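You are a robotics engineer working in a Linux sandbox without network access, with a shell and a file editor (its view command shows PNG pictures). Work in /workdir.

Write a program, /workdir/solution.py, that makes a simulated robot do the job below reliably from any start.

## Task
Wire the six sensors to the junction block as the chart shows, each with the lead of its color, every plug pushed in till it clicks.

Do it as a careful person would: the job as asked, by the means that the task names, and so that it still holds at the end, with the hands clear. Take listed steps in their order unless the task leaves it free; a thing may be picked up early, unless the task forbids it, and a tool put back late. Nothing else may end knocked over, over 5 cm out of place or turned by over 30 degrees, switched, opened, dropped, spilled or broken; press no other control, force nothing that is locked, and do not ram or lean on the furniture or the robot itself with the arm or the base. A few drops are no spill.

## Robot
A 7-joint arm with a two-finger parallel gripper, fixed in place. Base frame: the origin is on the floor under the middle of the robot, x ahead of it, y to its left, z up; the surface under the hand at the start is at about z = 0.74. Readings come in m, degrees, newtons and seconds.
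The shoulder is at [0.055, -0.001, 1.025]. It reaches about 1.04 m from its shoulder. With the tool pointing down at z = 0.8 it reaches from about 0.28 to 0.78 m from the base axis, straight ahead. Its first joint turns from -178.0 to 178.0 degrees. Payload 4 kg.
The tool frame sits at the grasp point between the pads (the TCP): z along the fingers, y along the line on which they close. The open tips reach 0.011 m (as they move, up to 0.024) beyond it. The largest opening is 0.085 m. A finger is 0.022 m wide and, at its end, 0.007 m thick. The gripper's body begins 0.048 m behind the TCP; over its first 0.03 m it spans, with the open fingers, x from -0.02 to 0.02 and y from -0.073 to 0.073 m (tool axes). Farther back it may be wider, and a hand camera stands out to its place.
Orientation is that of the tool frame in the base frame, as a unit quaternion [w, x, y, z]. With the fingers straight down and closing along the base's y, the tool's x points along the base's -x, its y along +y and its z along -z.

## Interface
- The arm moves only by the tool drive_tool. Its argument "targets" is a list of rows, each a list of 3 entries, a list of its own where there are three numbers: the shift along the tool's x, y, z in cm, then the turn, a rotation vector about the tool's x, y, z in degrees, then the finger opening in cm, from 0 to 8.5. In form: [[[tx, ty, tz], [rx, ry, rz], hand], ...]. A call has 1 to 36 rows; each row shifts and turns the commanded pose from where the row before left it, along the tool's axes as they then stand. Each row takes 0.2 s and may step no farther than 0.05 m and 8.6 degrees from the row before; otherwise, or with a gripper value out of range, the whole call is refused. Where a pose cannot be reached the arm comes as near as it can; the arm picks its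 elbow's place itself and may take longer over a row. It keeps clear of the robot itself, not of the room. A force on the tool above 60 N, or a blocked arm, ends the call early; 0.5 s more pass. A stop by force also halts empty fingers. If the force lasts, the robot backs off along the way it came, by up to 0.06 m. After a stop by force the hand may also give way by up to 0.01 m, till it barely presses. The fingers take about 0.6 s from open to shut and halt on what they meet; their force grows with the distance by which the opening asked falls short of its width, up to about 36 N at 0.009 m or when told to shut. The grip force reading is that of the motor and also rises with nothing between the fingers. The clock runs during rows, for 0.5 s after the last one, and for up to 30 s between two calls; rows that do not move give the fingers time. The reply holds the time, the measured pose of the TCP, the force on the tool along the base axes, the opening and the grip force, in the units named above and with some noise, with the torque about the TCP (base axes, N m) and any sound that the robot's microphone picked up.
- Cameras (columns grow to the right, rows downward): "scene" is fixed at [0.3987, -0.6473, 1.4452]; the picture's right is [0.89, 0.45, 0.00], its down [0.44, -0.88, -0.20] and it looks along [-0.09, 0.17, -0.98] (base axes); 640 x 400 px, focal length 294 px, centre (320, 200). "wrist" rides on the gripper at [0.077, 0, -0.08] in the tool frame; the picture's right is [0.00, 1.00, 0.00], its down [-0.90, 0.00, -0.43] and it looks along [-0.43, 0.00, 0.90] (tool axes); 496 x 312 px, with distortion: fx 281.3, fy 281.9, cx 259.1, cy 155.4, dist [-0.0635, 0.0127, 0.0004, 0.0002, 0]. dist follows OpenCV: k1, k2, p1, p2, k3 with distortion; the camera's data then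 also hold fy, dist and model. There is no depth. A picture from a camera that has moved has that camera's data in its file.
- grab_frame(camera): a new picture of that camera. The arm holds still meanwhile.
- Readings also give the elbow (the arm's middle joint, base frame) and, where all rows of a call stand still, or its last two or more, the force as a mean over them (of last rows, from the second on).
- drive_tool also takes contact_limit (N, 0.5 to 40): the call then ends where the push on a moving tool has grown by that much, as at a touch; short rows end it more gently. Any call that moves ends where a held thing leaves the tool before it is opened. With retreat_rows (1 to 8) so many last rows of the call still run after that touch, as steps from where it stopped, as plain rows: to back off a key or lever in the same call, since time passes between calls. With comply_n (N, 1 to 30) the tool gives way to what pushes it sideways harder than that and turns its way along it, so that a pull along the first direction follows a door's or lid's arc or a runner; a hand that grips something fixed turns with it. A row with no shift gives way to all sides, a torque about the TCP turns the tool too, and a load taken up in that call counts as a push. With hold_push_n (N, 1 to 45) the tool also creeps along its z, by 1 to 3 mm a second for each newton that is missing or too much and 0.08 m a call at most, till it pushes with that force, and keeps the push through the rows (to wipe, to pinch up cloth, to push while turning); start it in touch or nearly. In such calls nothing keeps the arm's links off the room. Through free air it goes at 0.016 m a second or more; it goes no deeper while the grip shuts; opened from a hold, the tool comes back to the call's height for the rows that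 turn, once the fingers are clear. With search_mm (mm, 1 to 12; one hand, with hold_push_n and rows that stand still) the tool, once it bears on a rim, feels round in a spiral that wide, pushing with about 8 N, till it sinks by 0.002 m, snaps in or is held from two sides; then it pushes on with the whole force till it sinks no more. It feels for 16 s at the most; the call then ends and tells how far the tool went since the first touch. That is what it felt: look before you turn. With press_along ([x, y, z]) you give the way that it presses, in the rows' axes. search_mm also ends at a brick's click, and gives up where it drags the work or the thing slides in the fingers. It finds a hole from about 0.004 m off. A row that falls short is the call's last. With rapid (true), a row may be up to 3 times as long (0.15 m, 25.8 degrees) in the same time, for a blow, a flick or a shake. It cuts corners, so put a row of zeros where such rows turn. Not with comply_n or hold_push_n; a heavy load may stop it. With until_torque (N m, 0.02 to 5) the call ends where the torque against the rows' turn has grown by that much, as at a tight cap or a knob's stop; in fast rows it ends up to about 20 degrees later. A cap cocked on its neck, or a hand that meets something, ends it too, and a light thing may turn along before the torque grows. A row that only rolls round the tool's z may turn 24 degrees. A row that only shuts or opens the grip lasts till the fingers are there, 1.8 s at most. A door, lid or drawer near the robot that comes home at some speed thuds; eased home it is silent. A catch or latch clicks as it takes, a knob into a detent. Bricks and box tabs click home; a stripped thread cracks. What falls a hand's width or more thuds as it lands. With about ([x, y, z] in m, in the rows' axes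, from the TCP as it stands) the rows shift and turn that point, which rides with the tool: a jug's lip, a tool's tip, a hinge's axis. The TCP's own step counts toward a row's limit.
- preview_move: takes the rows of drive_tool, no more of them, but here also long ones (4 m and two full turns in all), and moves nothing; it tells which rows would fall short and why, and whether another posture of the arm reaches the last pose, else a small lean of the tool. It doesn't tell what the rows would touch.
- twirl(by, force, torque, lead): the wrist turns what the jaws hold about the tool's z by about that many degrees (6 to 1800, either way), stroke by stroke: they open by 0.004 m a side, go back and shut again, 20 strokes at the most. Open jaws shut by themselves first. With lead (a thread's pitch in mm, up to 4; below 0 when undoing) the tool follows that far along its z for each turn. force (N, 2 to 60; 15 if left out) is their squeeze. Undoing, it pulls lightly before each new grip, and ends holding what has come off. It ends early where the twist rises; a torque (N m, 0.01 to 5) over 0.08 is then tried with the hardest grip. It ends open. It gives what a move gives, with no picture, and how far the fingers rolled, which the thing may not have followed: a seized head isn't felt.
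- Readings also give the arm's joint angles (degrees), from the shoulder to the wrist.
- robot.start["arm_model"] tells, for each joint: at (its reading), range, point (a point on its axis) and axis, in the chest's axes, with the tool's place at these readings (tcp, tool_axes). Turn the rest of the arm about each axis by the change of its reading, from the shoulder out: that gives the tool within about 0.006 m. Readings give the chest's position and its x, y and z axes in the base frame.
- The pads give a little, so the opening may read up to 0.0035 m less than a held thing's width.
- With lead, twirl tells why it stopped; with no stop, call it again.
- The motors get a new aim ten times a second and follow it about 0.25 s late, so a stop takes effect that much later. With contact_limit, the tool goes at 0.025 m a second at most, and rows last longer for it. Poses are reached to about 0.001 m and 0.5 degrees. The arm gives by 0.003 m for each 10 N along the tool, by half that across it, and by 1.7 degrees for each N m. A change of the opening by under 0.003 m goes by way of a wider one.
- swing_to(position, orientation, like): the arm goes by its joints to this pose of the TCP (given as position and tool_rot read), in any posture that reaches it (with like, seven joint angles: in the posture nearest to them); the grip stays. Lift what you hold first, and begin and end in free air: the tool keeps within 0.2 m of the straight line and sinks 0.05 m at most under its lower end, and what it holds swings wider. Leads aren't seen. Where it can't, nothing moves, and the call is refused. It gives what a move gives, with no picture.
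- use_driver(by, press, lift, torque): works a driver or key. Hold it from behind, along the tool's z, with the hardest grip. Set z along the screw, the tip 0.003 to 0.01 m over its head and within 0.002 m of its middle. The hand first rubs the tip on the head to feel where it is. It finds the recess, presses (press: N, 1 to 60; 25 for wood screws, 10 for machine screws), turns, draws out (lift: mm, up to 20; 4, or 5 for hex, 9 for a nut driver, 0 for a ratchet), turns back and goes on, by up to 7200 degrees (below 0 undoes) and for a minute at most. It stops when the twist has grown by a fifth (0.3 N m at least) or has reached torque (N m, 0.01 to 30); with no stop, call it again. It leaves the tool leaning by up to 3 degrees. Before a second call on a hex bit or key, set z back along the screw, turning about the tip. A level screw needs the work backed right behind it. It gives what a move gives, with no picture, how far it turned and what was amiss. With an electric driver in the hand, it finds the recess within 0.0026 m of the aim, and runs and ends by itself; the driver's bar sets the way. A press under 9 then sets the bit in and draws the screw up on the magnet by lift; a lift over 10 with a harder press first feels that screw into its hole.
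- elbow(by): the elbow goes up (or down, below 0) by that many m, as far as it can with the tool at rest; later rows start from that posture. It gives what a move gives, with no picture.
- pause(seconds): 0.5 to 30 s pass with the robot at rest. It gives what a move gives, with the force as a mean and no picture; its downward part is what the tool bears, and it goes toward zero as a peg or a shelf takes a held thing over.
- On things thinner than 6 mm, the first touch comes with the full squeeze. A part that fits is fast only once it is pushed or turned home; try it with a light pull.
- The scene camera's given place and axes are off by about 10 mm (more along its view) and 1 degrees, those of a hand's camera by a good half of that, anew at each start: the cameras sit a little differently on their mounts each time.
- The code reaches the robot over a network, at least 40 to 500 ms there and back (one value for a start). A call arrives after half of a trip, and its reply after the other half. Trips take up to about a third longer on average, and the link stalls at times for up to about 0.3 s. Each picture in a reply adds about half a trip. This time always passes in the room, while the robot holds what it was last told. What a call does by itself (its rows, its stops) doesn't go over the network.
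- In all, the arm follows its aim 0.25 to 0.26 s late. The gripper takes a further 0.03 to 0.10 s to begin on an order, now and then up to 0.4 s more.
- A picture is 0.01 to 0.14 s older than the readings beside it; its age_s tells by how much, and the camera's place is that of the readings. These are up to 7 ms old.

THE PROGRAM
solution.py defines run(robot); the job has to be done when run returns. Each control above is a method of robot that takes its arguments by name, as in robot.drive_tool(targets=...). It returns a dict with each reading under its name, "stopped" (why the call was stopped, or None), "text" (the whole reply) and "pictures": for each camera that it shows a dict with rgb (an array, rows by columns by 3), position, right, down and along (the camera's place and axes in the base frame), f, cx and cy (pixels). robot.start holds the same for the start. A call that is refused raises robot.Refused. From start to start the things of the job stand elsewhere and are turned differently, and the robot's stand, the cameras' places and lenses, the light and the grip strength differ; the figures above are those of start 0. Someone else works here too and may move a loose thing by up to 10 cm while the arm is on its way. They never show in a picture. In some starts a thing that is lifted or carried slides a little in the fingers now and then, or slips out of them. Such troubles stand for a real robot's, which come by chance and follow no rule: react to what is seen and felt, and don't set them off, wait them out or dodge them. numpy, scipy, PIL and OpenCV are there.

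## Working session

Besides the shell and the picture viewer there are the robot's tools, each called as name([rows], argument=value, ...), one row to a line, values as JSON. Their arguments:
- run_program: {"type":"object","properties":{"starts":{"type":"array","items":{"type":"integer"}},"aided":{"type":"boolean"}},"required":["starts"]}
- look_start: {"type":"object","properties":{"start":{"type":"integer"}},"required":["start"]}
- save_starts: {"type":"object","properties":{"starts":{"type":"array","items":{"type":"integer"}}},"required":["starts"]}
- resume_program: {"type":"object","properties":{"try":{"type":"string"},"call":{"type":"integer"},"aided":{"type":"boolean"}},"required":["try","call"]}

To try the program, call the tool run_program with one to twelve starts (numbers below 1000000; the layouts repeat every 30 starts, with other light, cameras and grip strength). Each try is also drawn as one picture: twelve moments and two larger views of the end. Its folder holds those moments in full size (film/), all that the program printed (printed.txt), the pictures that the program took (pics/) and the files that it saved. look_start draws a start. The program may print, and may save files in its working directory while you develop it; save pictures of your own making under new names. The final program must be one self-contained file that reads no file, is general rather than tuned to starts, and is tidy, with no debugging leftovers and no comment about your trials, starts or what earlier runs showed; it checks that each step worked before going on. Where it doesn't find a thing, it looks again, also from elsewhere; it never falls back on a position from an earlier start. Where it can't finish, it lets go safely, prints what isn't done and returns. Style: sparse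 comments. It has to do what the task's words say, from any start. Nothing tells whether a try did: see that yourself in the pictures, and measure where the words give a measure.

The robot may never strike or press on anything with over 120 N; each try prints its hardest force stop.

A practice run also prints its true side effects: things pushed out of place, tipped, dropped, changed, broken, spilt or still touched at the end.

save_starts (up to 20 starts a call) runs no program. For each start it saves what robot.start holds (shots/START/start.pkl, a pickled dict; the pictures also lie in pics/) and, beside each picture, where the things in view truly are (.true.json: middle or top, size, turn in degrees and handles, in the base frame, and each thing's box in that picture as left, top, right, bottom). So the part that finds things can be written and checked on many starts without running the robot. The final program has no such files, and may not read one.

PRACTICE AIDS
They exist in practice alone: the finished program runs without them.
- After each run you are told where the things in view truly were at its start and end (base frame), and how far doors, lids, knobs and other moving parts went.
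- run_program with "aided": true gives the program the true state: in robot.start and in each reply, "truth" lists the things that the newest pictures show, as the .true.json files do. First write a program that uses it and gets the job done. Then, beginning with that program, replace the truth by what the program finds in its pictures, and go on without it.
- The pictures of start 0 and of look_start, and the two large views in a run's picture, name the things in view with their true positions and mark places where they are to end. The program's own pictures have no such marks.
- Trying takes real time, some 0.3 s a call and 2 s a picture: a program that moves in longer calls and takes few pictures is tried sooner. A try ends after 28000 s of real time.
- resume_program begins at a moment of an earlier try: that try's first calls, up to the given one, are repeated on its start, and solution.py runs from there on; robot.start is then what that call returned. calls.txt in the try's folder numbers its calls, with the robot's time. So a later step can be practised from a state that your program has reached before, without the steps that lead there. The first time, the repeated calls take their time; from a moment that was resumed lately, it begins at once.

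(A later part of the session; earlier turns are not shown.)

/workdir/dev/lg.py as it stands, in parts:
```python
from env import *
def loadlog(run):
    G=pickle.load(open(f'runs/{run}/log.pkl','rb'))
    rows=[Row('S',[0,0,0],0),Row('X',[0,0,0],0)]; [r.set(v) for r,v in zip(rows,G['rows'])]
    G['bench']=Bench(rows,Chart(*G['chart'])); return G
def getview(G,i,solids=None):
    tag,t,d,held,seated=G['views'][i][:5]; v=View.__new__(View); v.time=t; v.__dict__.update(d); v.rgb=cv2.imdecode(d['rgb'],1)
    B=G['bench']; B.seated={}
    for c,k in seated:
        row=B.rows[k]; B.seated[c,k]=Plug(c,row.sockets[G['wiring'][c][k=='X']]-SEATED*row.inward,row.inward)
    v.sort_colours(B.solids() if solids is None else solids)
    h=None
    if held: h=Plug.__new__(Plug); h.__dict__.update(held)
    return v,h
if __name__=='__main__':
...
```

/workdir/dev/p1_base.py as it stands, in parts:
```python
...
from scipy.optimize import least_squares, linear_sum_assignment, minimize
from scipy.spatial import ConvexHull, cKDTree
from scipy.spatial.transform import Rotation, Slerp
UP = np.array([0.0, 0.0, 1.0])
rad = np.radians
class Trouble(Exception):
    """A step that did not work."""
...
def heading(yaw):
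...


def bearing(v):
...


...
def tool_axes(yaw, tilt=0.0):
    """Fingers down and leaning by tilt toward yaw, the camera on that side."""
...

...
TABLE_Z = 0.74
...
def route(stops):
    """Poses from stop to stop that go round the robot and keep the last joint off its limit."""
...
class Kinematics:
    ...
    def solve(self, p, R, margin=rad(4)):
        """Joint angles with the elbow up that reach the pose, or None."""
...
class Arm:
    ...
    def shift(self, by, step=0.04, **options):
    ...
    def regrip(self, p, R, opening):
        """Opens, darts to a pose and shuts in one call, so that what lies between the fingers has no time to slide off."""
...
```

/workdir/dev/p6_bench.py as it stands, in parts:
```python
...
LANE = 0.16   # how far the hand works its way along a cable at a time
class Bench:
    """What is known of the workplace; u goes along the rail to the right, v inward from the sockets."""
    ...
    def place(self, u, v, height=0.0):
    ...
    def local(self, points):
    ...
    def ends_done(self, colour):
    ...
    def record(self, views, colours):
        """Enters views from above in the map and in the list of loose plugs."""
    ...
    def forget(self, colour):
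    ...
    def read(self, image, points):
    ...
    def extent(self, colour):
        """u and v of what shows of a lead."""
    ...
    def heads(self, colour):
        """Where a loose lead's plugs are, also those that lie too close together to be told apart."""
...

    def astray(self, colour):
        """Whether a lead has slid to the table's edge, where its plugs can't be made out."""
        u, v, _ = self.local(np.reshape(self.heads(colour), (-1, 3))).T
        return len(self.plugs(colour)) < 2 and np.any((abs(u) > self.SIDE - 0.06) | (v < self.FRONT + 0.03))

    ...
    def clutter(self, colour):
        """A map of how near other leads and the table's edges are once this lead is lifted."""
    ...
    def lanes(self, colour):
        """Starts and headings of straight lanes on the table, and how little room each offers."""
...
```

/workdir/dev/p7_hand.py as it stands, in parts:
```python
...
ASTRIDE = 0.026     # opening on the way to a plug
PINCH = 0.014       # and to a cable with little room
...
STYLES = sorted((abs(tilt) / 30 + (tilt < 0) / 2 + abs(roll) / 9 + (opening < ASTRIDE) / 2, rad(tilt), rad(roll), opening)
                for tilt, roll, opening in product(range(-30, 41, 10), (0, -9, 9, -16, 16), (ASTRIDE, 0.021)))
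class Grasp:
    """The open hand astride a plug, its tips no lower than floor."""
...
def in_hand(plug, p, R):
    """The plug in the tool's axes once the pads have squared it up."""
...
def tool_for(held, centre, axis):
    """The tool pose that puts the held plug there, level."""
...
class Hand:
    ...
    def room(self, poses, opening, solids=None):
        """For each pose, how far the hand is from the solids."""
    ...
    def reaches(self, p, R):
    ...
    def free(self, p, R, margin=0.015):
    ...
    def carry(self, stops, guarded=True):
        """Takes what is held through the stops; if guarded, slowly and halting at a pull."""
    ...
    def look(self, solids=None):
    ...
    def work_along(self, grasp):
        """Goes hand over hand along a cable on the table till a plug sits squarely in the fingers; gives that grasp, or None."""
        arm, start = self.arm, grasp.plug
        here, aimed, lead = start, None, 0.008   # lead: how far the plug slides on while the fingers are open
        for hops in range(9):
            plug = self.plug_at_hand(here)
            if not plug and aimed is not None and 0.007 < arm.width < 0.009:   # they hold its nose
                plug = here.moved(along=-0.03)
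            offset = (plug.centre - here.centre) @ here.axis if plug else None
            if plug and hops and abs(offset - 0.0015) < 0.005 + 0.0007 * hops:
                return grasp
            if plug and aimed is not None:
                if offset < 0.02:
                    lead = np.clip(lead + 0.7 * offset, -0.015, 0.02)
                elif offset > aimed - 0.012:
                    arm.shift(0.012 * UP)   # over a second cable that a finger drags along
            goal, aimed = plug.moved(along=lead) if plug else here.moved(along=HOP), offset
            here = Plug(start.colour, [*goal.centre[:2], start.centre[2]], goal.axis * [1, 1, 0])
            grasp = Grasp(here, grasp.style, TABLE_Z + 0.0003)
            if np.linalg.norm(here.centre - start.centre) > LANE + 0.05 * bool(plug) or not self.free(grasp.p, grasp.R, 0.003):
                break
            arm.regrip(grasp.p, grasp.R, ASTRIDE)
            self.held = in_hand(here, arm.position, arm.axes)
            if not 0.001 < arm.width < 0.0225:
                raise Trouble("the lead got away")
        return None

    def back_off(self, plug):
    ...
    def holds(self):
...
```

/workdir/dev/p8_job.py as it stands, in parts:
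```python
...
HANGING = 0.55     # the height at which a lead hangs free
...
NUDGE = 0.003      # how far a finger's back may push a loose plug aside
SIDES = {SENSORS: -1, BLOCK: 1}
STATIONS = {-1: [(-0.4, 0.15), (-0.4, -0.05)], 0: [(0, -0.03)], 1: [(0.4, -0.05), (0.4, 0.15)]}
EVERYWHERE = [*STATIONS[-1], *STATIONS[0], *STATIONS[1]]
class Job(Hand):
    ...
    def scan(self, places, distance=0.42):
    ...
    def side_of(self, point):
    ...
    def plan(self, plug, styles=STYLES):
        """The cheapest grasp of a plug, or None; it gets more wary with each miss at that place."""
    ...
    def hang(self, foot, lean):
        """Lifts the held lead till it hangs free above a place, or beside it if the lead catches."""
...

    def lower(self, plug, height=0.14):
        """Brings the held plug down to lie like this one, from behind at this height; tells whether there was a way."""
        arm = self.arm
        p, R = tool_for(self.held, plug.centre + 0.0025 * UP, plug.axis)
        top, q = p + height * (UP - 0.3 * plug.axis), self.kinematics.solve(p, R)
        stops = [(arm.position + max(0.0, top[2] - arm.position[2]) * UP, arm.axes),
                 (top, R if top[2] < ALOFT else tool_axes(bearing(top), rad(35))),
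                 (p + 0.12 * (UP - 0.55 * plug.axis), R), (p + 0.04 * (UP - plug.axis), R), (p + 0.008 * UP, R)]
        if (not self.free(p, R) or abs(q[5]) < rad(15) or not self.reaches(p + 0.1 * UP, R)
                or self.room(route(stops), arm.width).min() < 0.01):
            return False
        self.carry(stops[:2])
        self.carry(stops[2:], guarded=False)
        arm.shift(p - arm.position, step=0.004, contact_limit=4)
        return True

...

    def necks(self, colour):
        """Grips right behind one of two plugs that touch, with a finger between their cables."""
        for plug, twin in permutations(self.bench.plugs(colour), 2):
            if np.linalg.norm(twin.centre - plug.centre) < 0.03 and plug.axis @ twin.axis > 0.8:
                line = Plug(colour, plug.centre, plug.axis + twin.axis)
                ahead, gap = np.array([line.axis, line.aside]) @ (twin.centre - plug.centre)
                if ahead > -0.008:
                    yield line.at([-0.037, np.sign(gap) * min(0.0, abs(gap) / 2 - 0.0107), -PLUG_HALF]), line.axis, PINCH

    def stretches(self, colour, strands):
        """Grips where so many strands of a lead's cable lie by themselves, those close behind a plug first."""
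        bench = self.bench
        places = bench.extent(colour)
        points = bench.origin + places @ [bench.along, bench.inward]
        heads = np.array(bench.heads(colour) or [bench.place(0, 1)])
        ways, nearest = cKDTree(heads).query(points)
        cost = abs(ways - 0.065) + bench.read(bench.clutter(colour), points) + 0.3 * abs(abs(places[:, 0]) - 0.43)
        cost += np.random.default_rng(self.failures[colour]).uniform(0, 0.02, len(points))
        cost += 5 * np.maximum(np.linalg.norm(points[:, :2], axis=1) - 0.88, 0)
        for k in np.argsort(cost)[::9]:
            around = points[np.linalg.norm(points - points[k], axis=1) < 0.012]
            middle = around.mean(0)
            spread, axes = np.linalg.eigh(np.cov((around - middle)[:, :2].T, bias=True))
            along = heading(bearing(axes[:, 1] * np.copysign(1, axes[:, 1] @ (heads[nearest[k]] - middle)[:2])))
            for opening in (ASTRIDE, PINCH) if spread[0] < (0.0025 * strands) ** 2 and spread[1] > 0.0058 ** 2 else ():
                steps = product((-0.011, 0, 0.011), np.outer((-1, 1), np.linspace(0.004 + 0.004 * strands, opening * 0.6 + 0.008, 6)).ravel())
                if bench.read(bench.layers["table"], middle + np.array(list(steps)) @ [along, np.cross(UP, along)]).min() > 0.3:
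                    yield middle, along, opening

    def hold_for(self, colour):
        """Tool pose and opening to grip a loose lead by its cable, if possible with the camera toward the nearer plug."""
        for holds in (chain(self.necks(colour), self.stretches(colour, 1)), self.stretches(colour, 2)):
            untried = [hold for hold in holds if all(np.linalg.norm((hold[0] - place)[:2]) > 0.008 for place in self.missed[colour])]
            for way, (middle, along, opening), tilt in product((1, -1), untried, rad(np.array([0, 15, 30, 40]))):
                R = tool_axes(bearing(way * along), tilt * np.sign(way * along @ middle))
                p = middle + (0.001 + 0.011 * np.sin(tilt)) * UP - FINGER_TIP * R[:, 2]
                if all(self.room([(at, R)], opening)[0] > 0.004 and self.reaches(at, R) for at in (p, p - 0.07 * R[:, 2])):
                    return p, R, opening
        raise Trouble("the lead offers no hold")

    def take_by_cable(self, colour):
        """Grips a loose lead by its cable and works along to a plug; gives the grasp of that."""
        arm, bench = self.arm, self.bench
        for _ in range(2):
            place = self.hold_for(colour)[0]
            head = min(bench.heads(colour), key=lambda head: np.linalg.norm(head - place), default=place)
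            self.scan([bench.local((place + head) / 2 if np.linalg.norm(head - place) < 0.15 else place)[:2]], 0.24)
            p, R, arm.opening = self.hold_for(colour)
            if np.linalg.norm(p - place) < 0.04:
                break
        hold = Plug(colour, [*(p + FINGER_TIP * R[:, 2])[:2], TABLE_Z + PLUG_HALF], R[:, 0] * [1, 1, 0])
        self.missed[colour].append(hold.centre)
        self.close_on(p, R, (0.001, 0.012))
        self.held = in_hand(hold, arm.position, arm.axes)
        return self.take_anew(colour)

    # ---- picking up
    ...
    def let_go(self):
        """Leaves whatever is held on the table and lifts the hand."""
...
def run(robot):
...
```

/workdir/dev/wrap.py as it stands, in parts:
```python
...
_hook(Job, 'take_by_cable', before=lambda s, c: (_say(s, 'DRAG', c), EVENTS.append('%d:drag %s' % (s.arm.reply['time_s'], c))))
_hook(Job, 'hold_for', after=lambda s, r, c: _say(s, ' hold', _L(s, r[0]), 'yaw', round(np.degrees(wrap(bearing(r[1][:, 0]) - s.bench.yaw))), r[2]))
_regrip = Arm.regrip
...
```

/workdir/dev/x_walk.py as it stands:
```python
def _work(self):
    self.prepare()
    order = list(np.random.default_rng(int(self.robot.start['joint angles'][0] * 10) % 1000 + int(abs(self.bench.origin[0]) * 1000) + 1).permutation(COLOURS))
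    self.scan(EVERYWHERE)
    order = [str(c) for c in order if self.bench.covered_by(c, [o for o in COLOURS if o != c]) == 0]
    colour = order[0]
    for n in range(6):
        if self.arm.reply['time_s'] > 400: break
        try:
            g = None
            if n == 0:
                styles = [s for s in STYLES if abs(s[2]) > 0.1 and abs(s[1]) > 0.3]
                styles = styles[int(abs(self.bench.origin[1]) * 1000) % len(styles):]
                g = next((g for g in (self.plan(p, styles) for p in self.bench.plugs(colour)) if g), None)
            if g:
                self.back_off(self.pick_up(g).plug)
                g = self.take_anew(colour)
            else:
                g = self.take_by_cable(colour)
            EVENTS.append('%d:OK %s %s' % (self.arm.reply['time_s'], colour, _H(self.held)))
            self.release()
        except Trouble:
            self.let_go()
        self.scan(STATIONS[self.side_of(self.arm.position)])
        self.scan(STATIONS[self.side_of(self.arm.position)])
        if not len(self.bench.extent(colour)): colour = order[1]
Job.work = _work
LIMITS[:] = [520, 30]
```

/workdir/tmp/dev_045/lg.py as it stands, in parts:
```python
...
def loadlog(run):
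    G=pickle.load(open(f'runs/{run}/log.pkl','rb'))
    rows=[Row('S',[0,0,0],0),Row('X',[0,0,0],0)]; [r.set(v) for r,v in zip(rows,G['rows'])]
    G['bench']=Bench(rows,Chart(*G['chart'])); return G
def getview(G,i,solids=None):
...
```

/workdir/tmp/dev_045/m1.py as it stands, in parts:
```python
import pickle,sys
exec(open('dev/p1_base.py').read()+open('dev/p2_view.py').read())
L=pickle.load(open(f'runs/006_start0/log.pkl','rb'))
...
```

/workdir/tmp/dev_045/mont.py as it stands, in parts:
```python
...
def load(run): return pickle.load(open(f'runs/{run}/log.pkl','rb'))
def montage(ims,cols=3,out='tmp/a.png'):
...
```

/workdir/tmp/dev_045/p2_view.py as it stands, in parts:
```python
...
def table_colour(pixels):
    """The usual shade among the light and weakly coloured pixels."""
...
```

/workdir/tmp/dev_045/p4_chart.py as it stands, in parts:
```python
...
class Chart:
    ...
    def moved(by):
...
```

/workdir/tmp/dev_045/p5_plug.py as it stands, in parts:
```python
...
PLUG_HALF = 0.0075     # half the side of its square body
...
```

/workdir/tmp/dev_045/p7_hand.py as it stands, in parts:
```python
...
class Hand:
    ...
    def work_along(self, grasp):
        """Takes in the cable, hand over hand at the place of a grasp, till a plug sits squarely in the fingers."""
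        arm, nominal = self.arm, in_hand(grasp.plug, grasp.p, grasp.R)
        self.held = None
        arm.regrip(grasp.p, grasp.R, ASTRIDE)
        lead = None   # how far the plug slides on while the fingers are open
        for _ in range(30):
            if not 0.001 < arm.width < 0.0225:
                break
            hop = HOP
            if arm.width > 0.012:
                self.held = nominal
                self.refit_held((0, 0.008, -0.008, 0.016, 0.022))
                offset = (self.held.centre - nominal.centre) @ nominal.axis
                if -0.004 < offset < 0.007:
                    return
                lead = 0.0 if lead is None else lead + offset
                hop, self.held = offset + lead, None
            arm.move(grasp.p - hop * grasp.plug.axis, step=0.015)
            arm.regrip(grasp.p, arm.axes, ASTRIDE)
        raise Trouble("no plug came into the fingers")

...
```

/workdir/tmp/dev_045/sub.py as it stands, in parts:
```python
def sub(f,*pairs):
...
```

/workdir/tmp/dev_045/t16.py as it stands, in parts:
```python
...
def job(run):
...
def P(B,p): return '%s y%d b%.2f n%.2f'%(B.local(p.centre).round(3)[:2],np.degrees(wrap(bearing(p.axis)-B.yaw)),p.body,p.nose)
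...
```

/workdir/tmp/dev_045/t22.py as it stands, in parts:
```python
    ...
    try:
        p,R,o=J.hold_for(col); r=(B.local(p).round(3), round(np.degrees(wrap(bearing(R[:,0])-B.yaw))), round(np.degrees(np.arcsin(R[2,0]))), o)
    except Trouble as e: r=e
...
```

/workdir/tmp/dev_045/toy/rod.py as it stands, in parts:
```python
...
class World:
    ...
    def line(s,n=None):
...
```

```bash
cd /workdir; for s in 240 244 247 251 253 254; do echo == $s; grep -e DRAG -e lowered -e regrip -e 'at hand' -e TROUBLE -e 'stop=[a-z]' -e 'view.*look_at_held' -e took runs/047_start$s/log.txt | grep -v 'contact_limit.: [4-9]} stop=None' | sed -e 's/F=\[.*\] off/off/' -e 's/b0.00 n0.00//' -e 's/array//' -e 's/look_at_held.*//' -e "s/'yaw', //" -e 's/regrip //' -e 's/at hand//' | cut -c1-100 | awk '/ view /{printf "[v%s]", $3; next} /dt=/{printf "%s %s %s %s %s ", $1,$2,$4,$5,$6 " " $7; next} {$1=""; print}' ; done
```

```text
== 240
 took 0.0162 c[-8.1, -0.0, 27.1] pitch39.8 yaw-0.0 off [ 0.2 -1. 1.2]
 lowered orange[0.5, -0.0, 0.006] y0 p0 hand [0.499, -0.011, 0.035] 0.016
[v16] (([0.5, 1.1]), 0, '')
147.6 w=0.0148 off=[-1.6 0.6 0.1]  [v17] (([ 3.6, -0.7]), 0, '')
 DRAG orange
 lowered orange[0.5, -0.0, 0.006] y0 p0 hand [0.5, -0.002, 0.029] 0.008
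[v23] (([28.4, 0.2]), -1, 'b0.90 n0.96')
236.9 w=0.0154 off=[-0.4 1.1 0.9]  [v24] (([12. , 0.7]), 0, '')
239.7 w=0.0154 off=[ 0.5 -0.2 0. [v25] (([7.6, 0.2]), -1, '')
 DRAG green
 lowered green[-0.32, -0.1, 0.006] y90 p0 hand [-0.32, -0.1, 0.029] 0.003
[v31] None
335.6 w=0.0037 off=[-1. 0.9 3.2]  [v32] None
339.5 w=0.0040 off=[-0.6 -6.9 2.9]  [v33] None
343.4 w=0.0037 off=[3.8 1.7 3.3]  [v34] None
 drive {'contact_limit': 4} stop=row 3: the force on the tool chang heard=None F=[0.4, 0.
 lowered green[-0.32, -0.1, 0.006] y90 p0 hand [-0.32, -0.1, 0.029] 0.0032
[v35] None
397.9 w=0.0036 off=[ 0.3 -5.2 3.5] [v36] None
401.5 w=0.0029 off=[1.8 0.3 3.4]  [v37] None
405.3 w=0.0019 off=[-0.4 2.4 3. ] [v38] None
 drive {'contact_limit': 4} stop=row 3: the force on the tool chang heard=None F=[-0.7, -
 lowered green[-0.32, -0.1, 0.006] y90 p0 hand [-0.319, -0.1, 0.029] 0.001
[v39] None
460.0 w=0.0010 off=[ 0.9 -4. 3.4]  !! TROUBLE in work_along the lead got away | None | w 0.001 [-0.364, -0.097, 0.028]
== 244
 took 0.0151 c[-3.3, -0.0, 24.5] pitch29.9 yaw0.0 off [-0.1 0.1 -0.3]
 lowered blue[-0.38, 0.04, 0.006] y-14 p0 hand [-0.383, 0.032, 0.033] 0.0151
[v21] (([1.6, 0.4]), 0, '')
229.4 w=0.0146 off=[ 0.1 0.9 -0.1] [v22] (([-0.1, 0. ]), 0, '')
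 DRAG blue
 lowered blue[-0.38, 0.04, 0.006] y-14 p0 hand [-0.38, 0.04, 0.028] 0.0033
[v28] None
329.0 w=0.0027 off=[ 2.1 -0.5 -0.3] [v29] None
333.1 w=0.0020 off=[-0.9 0.8 -0.4]  [v30] None
337.2 w=0.0027 off=[ 0.9 -0.3 -0.3] [v31] None
 lowered blue[-0.38, 0.04, 0.006] y-14 p0 hand [-0.381, 0.04, 0.029] 0.0027
[v32] None
396.2 w=0.0028 off=[-3.1 0.3 3.6]  [v33] None
401.1 w=0.0000 off=[ 2.2 0.7 -0.6]  !! TROUBLE in work_along the lead got away | None | w 0.0 [-0.358, 0.13, 0.024]
== 247
 took 0.0164 c[-3.2, 0.0, 27.2] pitch20.0 yaw-0.0 off [-0. 0. 0.8]
 lowered yellow[0.36, 0.02, 0.006] y0 p0 hand [0.36, 0.015, 0.036] 0.0159
[v17] (([ 2.2, -1.3]), -1, '')
170.2 w=0.0153 off=[ 0.1 -0.3 0.1] [v18] (([-4.1, -0.5]), 0, '')
 DRAG yellow
 lowered yellow[0.36, 0.02, 0.006] y0 p0 hand [0.359, 0.016, 0.028] 0.0037
[v24] None
262.1 w=0.0036 off=[1.4 0.1 0.4]  [v25] (([43.1, -0.1]), -1, 'b0.99 n0.83')
265.4 w=0.0150 off=[ 1.4 -0.1 0.7] [v26] (([-4.9, -0.1]), 0, '')
268.6 w=0.0150 off=[-0.6 -0. 0. ] [v27] (([-8.9, -0.1]), 0, '')
271.9 w=0.0150 off=[0.1 0.3 0. ] [v28] (([-2.6, 0.4]), -1, '')
 DRAG yellow
 lowered yellow[0.36, 0.02, 0.006] y0 p0 hand [0.36, 0.017, 0.029] 0.0031
[v34] None
356.5 w=0.0037 off=[-0.2 -1.4 0.7]  [v35] None
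360.2 w=0.0041 off=[ 0.2 -0. 0.3] [v36] None
364.0 w=0.0039 off=[-0.1 -0.5 0.4]  [v37] None
 lowered yellow[0.36, 0.02, 0.006] y0 p0 hand [0.36, 0.017, 0.029] 0.0039
[v38] None
420.7 w=0.0039 off=[-0.2 -0.2 1.8]  [v39] None
428.6 w=0.0041 off=[-1.1 -1.5 1.7]  [v40] None
437.0 w=0.0054 off=[ 2.2 -0.3 1.6] [v41] None
 lowered yellow[0.36, 0.02, 0.006] y0 p0 hand [0.361, 0.016, 0.029] 0.0038
[v42] None
493.6 w=0.0038 off=[ 1.5 -0.1 2.3] [v43] None
496.9 w=0.0038 off=[-0.9 -2.4 1.7]  [v44] None
500.8 w=0.0038 off=[-0.1 1. 1.3]  [v45] None
== 251
 took 0.0157 c[-4.2, 0.0, 27.5] pitch20.1 yaw-0.0 off [ 1.1 -0.3 1.8]
 lowered red[-0.4, 0.04, 0.006] y-14 p0 hand [-0.401, 0.034, 0.036] 0.0157
[v17] (([0.1, 0.8]), 2, '')
178.2 w=0.0000 off=[ 2.7 -0.5 14.2]  !! TROUBLE in work_along the lead got away | None | w 0.0 [-0.4, 0.05, 0.039]
 DRAG red
 lowered red[-0.44, -0.0, 0.006] y-14 p0 hand [-0.442, -0.006, 0.03] 0.0037
[v23] (([68.8, 4.6]), 2, 'b0.99 n0.81')
276.8 w=0.0152 off=[0.6 0.8 0.3]  [v24] (([8. , 0.4]), 0, '')
280.4 w=0.0152 off=[-1.2 0.7 -0.2]  [v25] (([ 0.2, -1. ]), 1, '')
 DRAG red
 lowered red[-0.44, -0.0, 0.006] y-14 p0 hand [-0.44, -0.0, 0.026] 0.0031
[v32] None
381.9 w=0.0031 off=[ 0.3 0.4 -0.3] [v33] None
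386.0 w=0.0031 off=[ 0.2 -0.1 -0.1] [v34] None
390.1 w=0.0006 off=[-0.3 -0.8 0.3]   !! TROUBLE in work_along the lead got away | None | w 0.0006 [-0.404, 0.134, 0.025]
== 253
 took 0.0159 c[-4.1, -0.0, 25.8] pitch29.9 yaw0.0 off [-0.6 -0.5 1.1]
 lowered yellow[0.36, 0.04, 0.006] y0 p0 hand [0.36, 0.03, 0.034] 0.015
[v17] (([-0.3, 0. ]), 0, '')
156.0 w=0.0150 off=[0.2 1.3 0. ] [v18] (([-7. , 1.2]), 1, '')
159.3 w=0.0147 off=[ 0.3 -0.3 0.3] [v19] (([-4.5, 0.6]), 1, '')
 DRAG yellow
 lowered yellow[0.36, 0.04, 0.006] y0 p0 hand [0.36, 0.037, 0.027] 0.0037
[v25] None
245.3 w=0.0087 off=[-0.3 0.2 0. ] [v26] (([27.3, 0.7]), 3, 'b0.91 n0.85')
248.6 w=0.0152 off=[-0.2 0.2 0.1]  [v27] (([-14.3, 0.5]), 0, '')
251.8 w=0.0152 off=[-0.1 -0.2 0. ] [v28] (([-5.1, 0.1]), 0, '')
 DRAG yellow
 lowered yellow[0.36, 0.04, 0.006] y0 p0 hand [0.362, 0.037, 0.029] 0.003
[v35] None
341.9 w=0.0027 off=[-0.1 0.6 -0.1]  [v36] None
345.2 w=0.0027 off=[-1.8 -0.7 -0.1]  [v37] (([34.8, -1.8]), -1, 'b0.92 n0.79')
348.8 w=0.0001 off=[-1.2 1. -0.3]   !! TROUBLE in work_along the lead got away | None | w 0.0001 [0.362, 0.17, 0.025]
 DRAG yellow
 lowered yellow[0.36, 0.04, 0.006] y0 p0 hand [0.361, 0.037, 0.028] 0.0035
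[v43] (([42.9, -0.8]), 0, 'b1.00 n0.88')
432.9 w=0.0153 off=[1.5 0.2 0.2]  [v44] (([-11. , 1.3]), 0, '')
436.1 w=0.0153 off=[-0.1 1.3 0.2]  [v45] (([-7.1, 1.1]), 0, '')
439.3 w=0.0153 off=[-0.3 -1.9 -0.1]  [v46] (([ 2.9, -1.4]), 0, '')
== 254
 took 0.0152 c[-3.3, -0.0, 24.4] pitch30.1 yaw0.0 off [-0.1 0.2 -0.4]
 lowered white[0.36, 0.06, 0.006] y14 p0 hand [0.364, 0.05, 0.033] 0.0149
[v17] (([-0.4, -1.5]), 0, '')
163.3 w=0.0152 off=[-0.4 -1.3 2.2]  [v18] (([12.4, -1.6]), 0, '')
167.3 w=0.0152 off=[-0.5 0.9 1.2]  [v19] (([17.1, 2.4]), 1, '')
171.4 w=0.0152 off=[-1.2 -0.5 1.3]  [v20] (([12.4, -1.9]), -1, '')
175.4 w=0.0152 off=[-2.3 -0.7 1.4]  [v21] (([ 9.2, -2.8]), 0, '')
 DRAG white
 lowered white[0.4, -0.0, 0.006] y-14 p0 hand [0.4, -0.003, 0.029] 0.0033
[v27] None
 drive {'rapid': 1} stop=row 3: the force on the tool passe heard=None F=[-0.2, -1.0, -0.
270.7 w=0.0033 off=[-8. 13.4 0. ] [v28] None
274.7 w=0.0129 off=[1.3 1.4 0.4]  [v29] (([20.4, 3.2]), 1, '')
278.3 w=0.0000 off=[ 0.8 0.6 -0.4]  !! TROUBLE in work_along the lead got away | None | w 0.0 [0.426, 0.114, 0.025]
 DRAG yellow
 lowered yellow[0.38, 0.06, 0.006] y14 p0 hand [0.38, 0.056, 0.028] 0.0034
[v35] (([44.8, 4.4]), 7, 'b0.99 n0.95')
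374.9 w=0.0152 off=[2.5 1.9 0.2]  [v36] (([-2.4, 2.7]), 0, '')
 DRAG yellow
 lowered yellow[0.38, 0.06, 0.006] y14 p0 hand [0.381, 0.056, 0.028] 0.0037
[v42] None
465.0 w=0.0030 off=[ 0.3 -1.4 0.3] [v43] (([46.2, 0.8]), 3, 'b0.99 n0.83')
468.7 w=0.0037 off=[-1.5 1.3 1.1]  [v44] (([38.5, 1.5]), 2, 'b0.99 n0.86')
473.6 w=0.0000 off=[-2.8 -2.9 14.4]   !! TROUBLE in work_along the lead got away | None | w 0.0 [0.342, 0.197, 0.04]
```

```bash
cd /workdir; cat > dev/lg2.py <<'EOF'
from lg import *
ims=[]
for spec in sys.argv[1:]:
    run,*idx=spec.split(','); G=pickle.load(open(f'runs/{run}/log.pkl','rb'))
    for i in map(int,idx):
        im=cv2.imdecode(G['views'][i][2]['rgb'],1); cv2.putText(im,'%s %d t%d'%(run[-3:],i,G['views'][i][1]),(5,20),0,0.7,(255,0,255),2); ims.append(cv2.resize(im,None,fx=0.76,fy=0.76,interpolation=cv2.INTER_AREA))
montage(ims,4)
EOF
for s in 240 244 247 251 253 254; do grep -e ' hold ' -e 'DRAG' runs/047_start$s/log.txt | tr '\n' ' ' | cut -c1-700; echo; done; grep -e '178.2' runs/047_start251/log.txt; grep -e '473.6' -e 270.7 runs/047_start254/log.txt; grep -e '420.7' -e 428.6 -e 437.0 -e 'view 39' -e 'view 40' runs/047_start247/log.txt;  python3 dev/lg2.py 047_start240,30,31,34,38 047_start244,27,28,31,33 047_start247,33,34,37,45 047_start251,31,32,34,17 047_start254,27,28,29,44
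```

```text
 169.2 DRAG orange  169.2  hold [0.518, -0.013, 0.025] yaw 74 0.026  174.6  hold [0.522, -0.014, 0.025] yaw 72 0.026  261.0 DRAG green  261.0  hold [-0.504, 0.043, 0.027] yaw 17 0.026  270.6  hold [-0.502, 0.037, 0.027] yaw 15 0.026 

 253.1 DRAG blue  253.1  hold [-0.357, 0.093, 0.025] yaw 111 0.026  260.8  hold [-0.355, 0.094, 0.025] yaw 105 0.026 

 189.9 DRAG yellow  189.9  hold [0.326, 0.158, 0.025] yaw -4 0.026  195.6  hold [0.325, 0.156, 0.025] yaw -2 0.026  293.2 DRAG yellow  293.2  hold [0.371, -0.036, 0.025] yaw 1 0.026  298.9  hold [0.372, -0.041, 0.025] yaw -2 0.026 

 201.8 DRAG red  201.8  hold [-0.435, 0.008, 0.025] yaw -55 0.026  209.6  hold [-0.436, 0.007, 0.025] yaw -57 0.026  303.1 DRAG red  303.1  hold [-0.462, 0.088, 0.025] yaw -77 0.026  311.2  hold [-0.52, 0.044, 0.025] yaw -47 0.026  311.2  hold [-0.52, 0.044, 0.025] yaw -47 0.026  315.4  hold [-0.516, 0.047, 0.025] yaw -46 0.014 

 180.6 DRAG yellow  180.6  hold [0.361, -0.024, 0.025] yaw 4 0.026  186.4  hold [0.361, -0.025, 0.025] yaw 3 0.026  271.6 DRAG yellow  271.6  hold [0.385, -0.084, 0.025] yaw -142 0.014  277.7  hold [0.35, -0.055, 0.025] yaw -120 0.026  277.7  hold [0.35, -0.055, 0.025] yaw -120 0.026  281.5  hold [0.361, 0.028, 0.025] yaw -18 0.026  368.7 DRAG yellow  368.7  hold [0.358, -0.012, 0.025] yaw -123 0.026  374.6  hold [0.351, -0.008, 0.025] yaw -118 0.026 

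 199.2 DRAG white  199.2  hold [0.367, 0.11, 0.025] yaw 36 0.026  204.8  hold [0.374, 0.103, 0.025] yaw 39 0.014  298.9 DRAG yellow  298.9  hold [0.217, 0.218, 0.025] yaw -31 0.026  304.7  hold [0.212, 0.207, 0.025] yaw -26 0.026  396.2 DRAG yellow  396.2  hold [0.376, 0.046, 0.025] yaw 4 0.026  401.6  hold [0.377, 0.048, 0.025] yaw 6 0.026 

 178.2   regrip w=0.0000 dt=3.2 F=[-5.0, 0.2, 21.8] off=[ 2.7 -0.5 14.2]
 178.2 !! TROUBLE in work_along the lead got away | None | w 0.0 [-0.4, 0.05, 0.039] 
 270.7      drive {'rapid': 1} stop=row 3: the force on the tool passe heard=None F=[-0.2, -1.0, -0.7] w=0.0033 j= 
 270.7   regrip w=0.0033 dt=2.4 F=[-0.2, -1.0, -0.7] off=[-8.  13.4  0. ]
 473.6   regrip w=0.0000 dt=1.9 F=[-4.4, 0.9, 11.5] off=[-2.8 -2.9 14.4]
 473.6 !! TROUBLE in work_along the lead got away | None | w 0.0 [0.342, 0.197, 0.04] 
 420.7   regrip w=0.0039 dt=2.4 F=[-1.0, -0.4, 2.3] off=[-0.2 -0.2  1.8]
 421.6    view 39 look_at_held/plug_at_hand/work_along [-43, 55, 2, 74, -12, 45, 53]
 428.6   regrip w=0.0041 dt=7.0 F=[-0.4, -1.4, 4.8] off=[-1.1 -1.5  1.7]
 429.6    view 40 look_at_held/plug_at_hand/work_along [-40, 59, 3, 64, -12, 50, 48]
 437.0   regrip w=0.0054 dt=7.4 F=[-2.8, -2.7, 6.4] off=[ 2.2 -0.3  1.6]
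```

View /workdir/tmp/a.png

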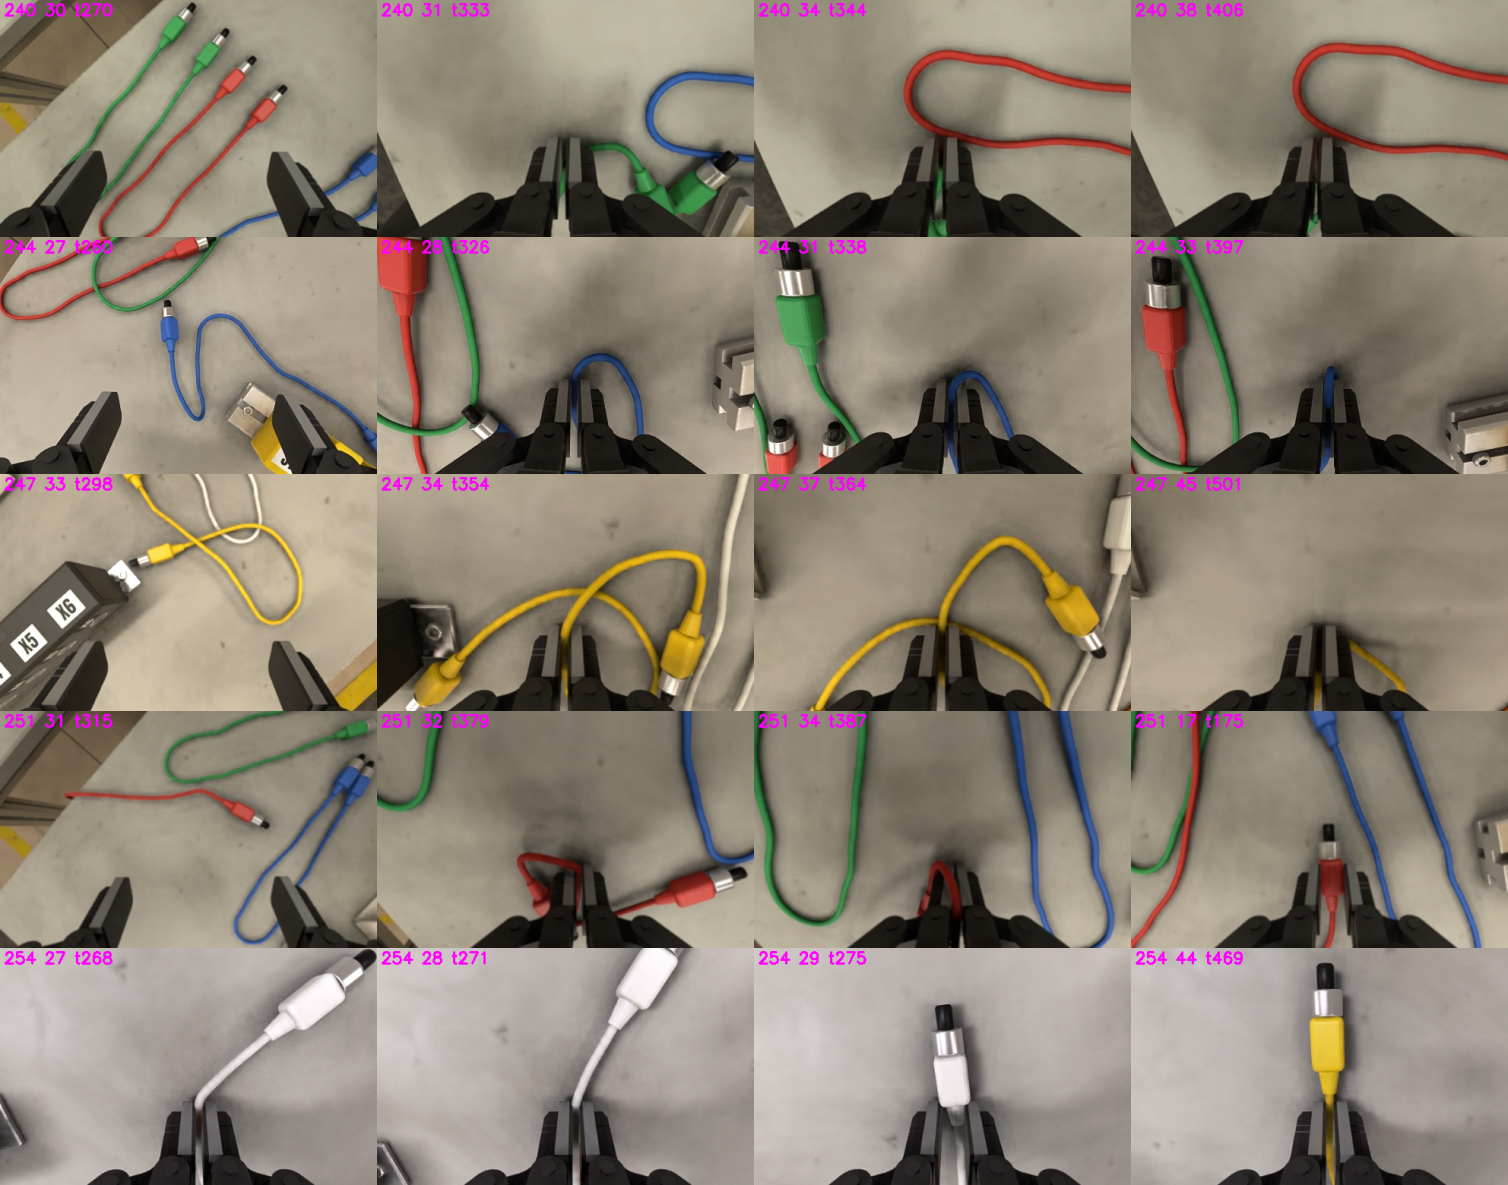

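```bash
cd /workdir/dev; python3 - <<'EOF'
from sub import sub
sub('p1_base.py', "from scipy.spatial import ConvexHull", "from scipy.sparse.csgraph import dijkstra\nfrom scipy.spatial import ConvexHull")
sub('p6_bench.py',
"    def astray(", '''    def course(self, colour):
        """The points that show of a lead, and how far each is from a plug along the cable."""
        places = self.extent(colour)
        straight = cKDTree(self.local(np.array([*self.heads(colour), self.place(0, 1)]))[:, :2]).query(places)[0]
        ways = straight + 0.12
        if np.any(straight < 0.008):
            tree = cKDTree(places)
            links = tree.sparse_distance_matrix(tree, 0.007, output_type="coo_matrix")
            ways = np.minimum(ways, 0.008 + dijkstra(links, indices=np.flatnonzero(straight < 0.008), min_only=True))
        return self.origin + places @ [self.along, self.inward], ways

    def astray(''')
sub('p7_hand.py',
'''sits squarely in the fingers; gives that grasp, or None."""''', '''sits squarely in the fingers.
        Gives that grasp or None, and how far ahead the plug was last seen."""''',
"start, None, 0.008 ", "start, None, 0.004 ",
"                return grasp\n            if plug and aimed", "                return grasp, offset\n            if plug and aimed",
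"arm.shift(0.012 * UP)", "arm.shift(0.008 * UP)",
"grasp = Grasp(here, grasp.style, TABLE_Z + 0.0003)", "grasp = Grasp(here, grasp.style, TABLE_Z + 0.0007)",
"arm.regrip(grasp.p, grasp.R, ASTRIDE)", "arm.regrip(grasp.p, grasp.R, 0.04 if arm.position[2] > grasp.p[2] + 0.005 else ASTRIDE)",
'''                raise Trouble("the lead got away")
        return None
''', '''                raise Trouble("the lead got away")
        return None, aimed
''')
sub('p8_job.py',
"SIDES = {", "HANDY = 0.15       # the farthest behind a plug from which the hand works along to it\nFAR = 0.25         # and the farthest that a hold can be\nSIDES = {",
("    def lower(", "    def necks("),
'''    def lower(self, plug, ahead=0.0):
        """Sets down what is held at this plug's place, the rest of the lead behind it and so much cable straight ahead.
        Tells whether there was a way."""
        arm, height = self.arm, 0.14 if self.holds() else HANGING + 0.02
        p, R = tool_for(self.held, plug.centre + 0.0025 * UP, plug.axis)
        top, q = p + height * (UP - 0.3 * plug.axis), self.kinematics.solve(p, R)
        stops = [(arm.position + max(0.0, top[2] - arm.position[2]) * UP, arm.axes),
                 (top, R if self.holds() else tool_axes(bearing(top), rad(35))),
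                 (p + max(ahead + 0.02, 0.1) * UP + 0.9 * (ahead - 0.04) * plug.axis, R), (p + 0.008 * UP, R)]
        if (not self.free(p, R) or abs(q[5]) < rad(15) or not self.reaches(p + 0.1 * UP, R)
                or self.room(route(stops), arm.width).min() < 0.01):
            return False
        self.carry(stops[:2])
        self.carry(stops[2:], guarded=False)
        arm.shift(p - arm.position, step=0.004, contact_limit=4)
        return True

    def enter_lane(self, ahead):
        """Sets down what is held in a clear lane; gives the grasp to be had there."""
        if not self.holds():
            self.hang(self.arm.position, 0.0)
        for plug in self.lanes():
            end = self.plan(plug.moved(along=LANE), [style for style in STYLES if style[2:] == (0, ASTRIDE)])
            if end and end.direct:
                grasp = Grasp(plug.moved(along=-0.1 * (ahead > HANDY)), end.style, TABLE_Z + 0.0007)
                if not self.holds():
                    self.held = in_hand(grasp.plug, grasp.p, grasp.R)
                if self.lower(grasp.plug, min(ahead, FAR)):
                    return grasp
        raise Trouble("no place to lay the lead")

    def take_anew(self, colour, ahead=0.0):
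        """Trades a poor hold on a plug, or one on the cable so far behind it, for a square one; gives that grasp.
        A lead that is held far from its plugs is only laid out for another look."""
        self.missed[colour] = []
        self.bench.forget(colour)
        for _ in range(4):
            grasp = self.enter_lane(ahead)
            if ahead > HANDY:
                break
            grasp, ahead = self.work_along(grasp)
            if grasp:
                return grasp
            ahead = FAR if ahead is None else ahead
        raise Trouble("no plug came into the fingers")

''',
"-PLUG_HALF]), line.axis, PINCH", "-PLUG_HALF]), line.axis, PINCH, 0.037",
("        places = bench.extent(colour)\n        points = bench.origin", "        cost += np.random"),
'''        points, ways = bench.course(colour)
        cost = abs(ways - 0.055) + bench.read(bench.clutter(colour), points) + 0.1 * abs(abs(bench.local(points)[:, 0]) - 0.43)
''',
("            around = points[np.linalg", "            for opening in (ASTRIDE, PINCH) if"),
'''            around = np.linalg.norm(points - points[k], axis=1) < 0.012
            middle = points[around].mean(0)
            offsets = (points[around] - middle)[:, :2]
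            spread, axes = np.linalg.eigh(np.cov(offsets.T, bias=True))
            along = heading(bearing(axes[:, 1] * np.copysign(1, -ways[around] @ offsets @ axes[:, 1])))
''',
"yield middle, along, opening", "yield middle, along, opening, ways[k]",
'''"""Tool pose and opening to grip a loose lead by its cable, if possible with the camera toward the nearer plug."""''',
'''"""Tool pose and opening to grip a loose lead by its cable, and how far ahead a plug is then."""''',
"(middle, along, opening), tilt in", "(middle, along, opening, ahead), tilt in",
"return p, R, opening\n", "return p, R, opening, ahead if way > 0 else FAR\n",
"p, R, arm.opening = self.hold_for", "p, R, arm.opening, ahead = self.hold_for",
"        return self.take_anew(colour)\n", "        return self.take_anew(colour, ahead)\n",
'''            self.let_go()
            self.scan(EVERYWHERE)
        return True''','''            self.let_go()
            self.scan(STATIONS[self.side_of(self.arm.position)])
            if self.bench.ends_done(colour) or not self.bench.heads(colour):
                self.scan(EVERYWHERE)
        return True''')
sub('wrap.py', "- s.bench.yaw))), r[2]))", "- s.bench.yaw))), r[2], round(r[3], 3)))")
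sub('x_walk.py', "for n in range(6):", "for n in range(1, 7):", "> 400", "> 290", "[520, 30]", "[420, 30]",
"            g = None\n", "            g = None\n            AIM[0] = (0.055, 0.12, 0.2, 0.09)[(n + int(abs(self.bench.origin[0]) * 1000)) % 4]\n            colour = order[(n - 1) % len(order)]\n",
"Job.work = _work", "Job.work = _work\nAIM = [0]\n_course = Bench.course\ndef _c(self, c):\n    p, w = _course(self, c)\n    keep = w > AIM[0] - 0.02\n    return (p[keep], w[keep]) if keep.any() else (p, w)\nBench.course = _c\nJob.necks = lambda s, c: iter(())\n",
"        if not len(self.bench.extent(colour)): colour = order[1]\n", "", "        self.scan(STATIONS[self.side_of(self.arm.position)])\n        self.scan(STATIONS[self.side_of(self.arm.position)])\n", "        self.scan(STATIONS[self.side_of(self.arm.position)])\n")
sub('t22.py', "p,R,o=J.hold_for(col); r=(", "p,R,o,a=J.hold_for(col); r=(round(a,3),")
EOF
cd ..; dev/build.sh dev/x_walk.py; grep -n "view.*take_by\|view.*lay_out" runs/041_start{214,217,224,239}/log.txt runs/040_start{184,187,193,194,196,202,207}/log.txt | awk '{print $1,$2,$4}' | tr '\n' ' '; python3 dev/t22.py 047_start244,blue,26,27 047_start247,yellow,32,33 047_start240,green,29,30 047_start251,red,30,31 047_start243,white,10,11,12,13,14,15
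```

```text
2013 solution.py
runs/041_start214/log.txt:196:1143.6 view scan/lay_out runs/041_start214/log.txt:268:1377.2 view scan/lay_out runs/041_start214/log.txt:306:1526.1 view scan/lay_out runs/041_start214/log.txt:327:1662.7 view scan/lay_out runs/041_start217/log.txt:243:1384.4 view scan/lay_out runs/041_start224/log.txt:197:1122.2 view scan/lay_out runs/041_start239/log.txt:214:1191.4 view scan/lay_out runs/040_start184/log.txt:194:1169.0 view scan/lay_out runs/040_start184/log.txt:198:1196.8 view scan/lay_out runs/040_start187/log.txt:218:1321.2 view scan/lay_out runs/040_start187/log.txt:222:1345.2 view scan/lay_out runs/040_start193/log.txt:253:1491.4 view scan/lay_out runs/040_start193/log.txt:257:1515.8 view scan/lay_out runs/040_start194/log.txt:215:1325.5 view scan/lay_out runs/040_start194/log.txt:219:1364.7 view scan/lay_out runs/040_start194/log.txt:236:1431.0 view scan/lay_out runs/040_start194/log.txt:241:1458.6 view scan/lay_out runs/040_start196/log.txt:196:1168.3 view scan/lay_out runs/040_start196/log.txt:200:1233.0 view scan/lay_out runs/040_start202/log.txt:278:1635.8 view scan/lay_out runs/040_start202/log.txt:282:1698.4 view scan/lay_out runs/040_start202/log.txt:309:1772.9 view scan/lay_out runs/040_start202/log.txt:313:1838.3 view scan/lay_out runs/040_start207/log.txt:182:1032.9 view scan/lay_out runs/040_start207/log.txt:186:1057.6 view scan/lay_out runs/040_start207/log.txt:221:1150.6 view scan/lay_out runs/040_start207/log.txt:225:1174.3 view scan/lay_out 047_start244,blue,26,27 ['[-0.398  0.045] y39 b0.96 n0.60'] [array([-0.398,  0.045]), array([-0.399,  0.044])] peril 0.3760950952491165 (np.float64(0.054), array([-0.363,  0.004,  0.025]), 49, 0, 0.014) 0.2
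047_start247,yellow,32,33 ['[0.33  0.015] y68 b0.95 n0.61', '[0.362 0.105] y-9 b0.95 n0.69'] [array([0.33 , 0.015]), array([0.362, 0.105]), array([0.361, 0.104])] peril 0.6186887920633775 (np.float64(0.068), array([ 0.372, -0.031,  0.025]), 5, 0, 0.014) 0.2
047_start240,green,29,30 ['[-0.518  0.11 ] y9 b0.92 n0.78', '[-0.562  0.102] y10 b0.90 n0.80'] [array([-0.518,  0.11 ]), array([-0.562,  0.102]), array([-0.519,  0.113]), array([-0.565,  0.104])] peril 0.9330153366984817 (np.float64(0.054), array([-0.506,  0.052,  0.027]), 14, 15, 0.026) 0.3
047_start251,red,30,31 ['[-0.436  0.094] y-77 b0.95 n0.79'] [array([-0.436,  0.094]), array([-0.437,  0.094])] peril 1.0 (np.float64(0.028), array([-0.462,  0.089,  0.025]), -78, 0, 0.014) 0.2
047_start243,white,10,11,12,13,14,15 [] [] peril 0.0 the lead offers no hold 0.4
```

```bash
cd /workdir; grep -e view -e scan runs/047_start243/log.txt | sed -n 9,22p | cut -c1-600; cat > dev/t25.py <<'EOF'
from t16 import *
G,J=job(sys.argv[1]); B=J.bench; ims=[]
for i in map(int,sys.argv[3:]):
    v,_=getview(G,i); ims+= [v.rgb, np.dstack([(255*v.maps[sys.argv[2]]).astype(np.uint8)]*3)]
    B.record([v],[sys.argv[2]]); print(i,len(B.extent(sys.argv[2])),[P(B,p) for p in B.loose])
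montage(ims,2)
EOF
python3 dev/t25.py 047_start243 white 13 14
```

```text
  62.8    view 8 measure_rows/prepare [-48, 27, 40, 111, -42, 45, -102]
  86.9    view 9 view_chart/prepare [-31, -21, 18, 125, 4, 25, 3]
  92.5    view 10 scan/_work [-13, 22, 1, 83, -1, 50, 2]
  95.7    view 11 scan/_work [-6, 1, -4, 110, 0, 44, 0]
 100.3    view 12 scan/_work [-60, -16, -1, 124, -8, 47, 18]
 104.1    view 13 scan/_work [-97, 10, 1, 100, -6, 46, 13]
 108.7    view 14 scan/_work [-86, 29, -3, 72, -1, 54, 6]
 108.7 scan red[-0.416, 0.113, 0.007] y-9 p0 b0.91 n0.69; blue[-0.329, 0.145, 0.007] y-10 p0 b0.89 n0.67; yellow[0.357, 0.035, 0.007] y-5 p0 b0.90 n0.72; yellow[0.312, 0.04, 0.007] y-5 p0 b0.91 n0.71; red[-0.46, 0.12, 0.007] y-10 p0 b0.91 n0.72; blue[-0.285, 0.137, 0.007] y-10 p0 b0.87 n0.61; orange[0.466, 0.213, 0.007] y21 p0 b0.88 n0.62; green[-0.522, 0.128, 0.007] y-29 p0 b0.86 n0.72; orange[0.507, 0.23, 0.007] y21 p0 b0.88 n0.63; green[-0.561, 0.149, 0.007] y-29 p0 b0.87 n0.76
 117.1    view 15 scan/_work [-98, 9, 1, 101, -6, 45, 14]
 121.6    view 16 scan/_work [-86, 29, -3, 72, -2, 55, 7]
 121.6 scan yellow[0.357, 0.035, 0.007] y-5 p0 b0.86 n0.71; yellow[0.312, 0.039, 0.007] y-5 p0 b0.88 n0.70; orange[0.466, 0.213, 0.007] y21 p0 b0.81 n0.63; orange[0.507, 0.23, 0.007] y22 p0 b0.82 n0.65; red[-0.416, 0.113, 0.007] y-9 p0 b0.91 n0.69; blue[-0.329, 0.145, 0.007] y-10 p0 b0.89 n0.67; red[-0.46, 0.12, 0.007] y-10 p0 b0.91 n0.72; blue[-0.285, 0.137, 0.007] y-10 p0 b0.87 n0.61; green[-0.522, 0.128, 0.007] y-29 p0 b0.86 n0.72; green[-0.561, 0.149, 0.007] y-29 p0 b0.87 n0.76
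 126.5    view 17 scan/_work [-97, 10, 1, 101, -6, 45, 13]
 129.7    view 18 scan/_work [-87, 29, -3, 72, -2, 54, 7]
 129.7 scan yellow[0.357, 0.035, 0.007] y-6 p0 b0.89 n0.72; yellow[0.312, 0.04, 0.007] y-5 p0 b0.89 n0.70; orange[0.466, 0.213, 0.007] y22 p0 b0.87 n0.61; orange[0.507, 0.23, 0.007] y22 p0 b0.87 n0.65; red[-0.416, 0.113, 0.007] y-9 p0 b0.91 n0.69; blue[-0.329, 0.145, 0.007] y-10 p0 b0.89 n0.67; red[-0.46, 0.12, 0.007] y-10 p0 b0.91 n0.72; blue[-0.285, 0.137, 0.007] y-10 p0 b0.87 n0.61; green[-0.522, 0.128, 0.007] y-29 p0 b0.86 n0.72; green[-0.561, 0.149, 0.007] y-29 p0 b0.87 n0.76
13 45 []
14 321 []
```

View /workdir/tmp/a.png

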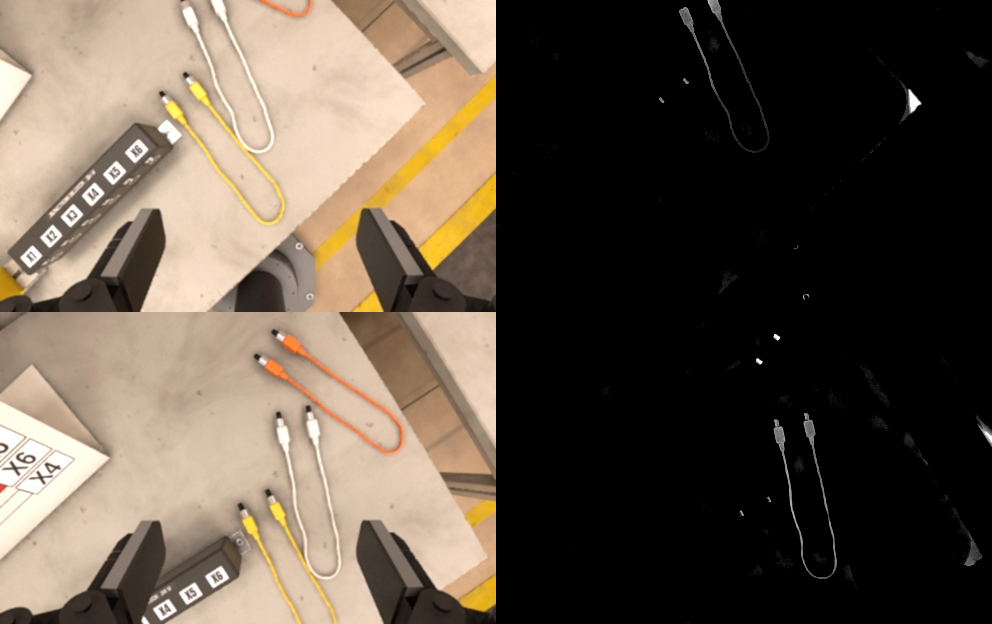

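```bash
cd /workdir; cat > dev/t26.py <<'EOF'
from t16 import *
import glob
out=[]
for d in sorted(glob.glob('runs/0[34]*_start*/log.pkl')):
    run=d.split('/')[1]
    if run[:3] not in ('034','036','040','041','046','047'): continue
    G=pickle.load(open(d,'rb'))
    idx=[i for i,x in enumerate(G['views']) if x[0].startswith('scan')][:5]
    g=np.array([table_colour(cv2.imdecode(G['views'][i][2]['rgb'],1).reshape(-1,3)[::7]) for i in idx])
    out.append((g.max(),run,g.max(0).round().tolist(),idx[:1]))
for o in sorted(out)[::-1][:14]+sorted(out)[:3]: print(o[1:])
print(len(out))
EOF
python3 dev/t26.py
```

```text
('047_start243', [243.0, 219.0, 194.0], [10])
('046_start243', [233.0, 210.0, 185.0], [10])
('040_start207', [201.0, 208.0, 191.0], [9])
('036_start159', [204.0, 205.0, 192.0], [9])
('046_start247', [204.0, 191.0, 165.0], [9])
('041_start237', [202.0, 194.0, 182.0], [9])
('047_start244', [196.0, 183.0, 162.0], [13])
('047_start254', [193.0, 185.0, 181.0], [10])
('047_start247', [193.0, 180.0, 155.0], [9])
('046_start254', [193.0, 185.0, 181.0], [10])
('041_start223', [193.0, 169.0, 140.0], [10])
('041_start226', [189.0, 175.0, 158.0], [9])
('046_start244', [187.0, 175.0, 156.0], [13])
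('041_start214', [186.0, 180.0, 165.0], [13])
('036_start160', [132.0, 128.0, 110.0], [9])
('040_start184', [133.0, 123.0, 109.0], [13])
('040_start185', [127.0, 137.0, 131.0], [9])
56
```

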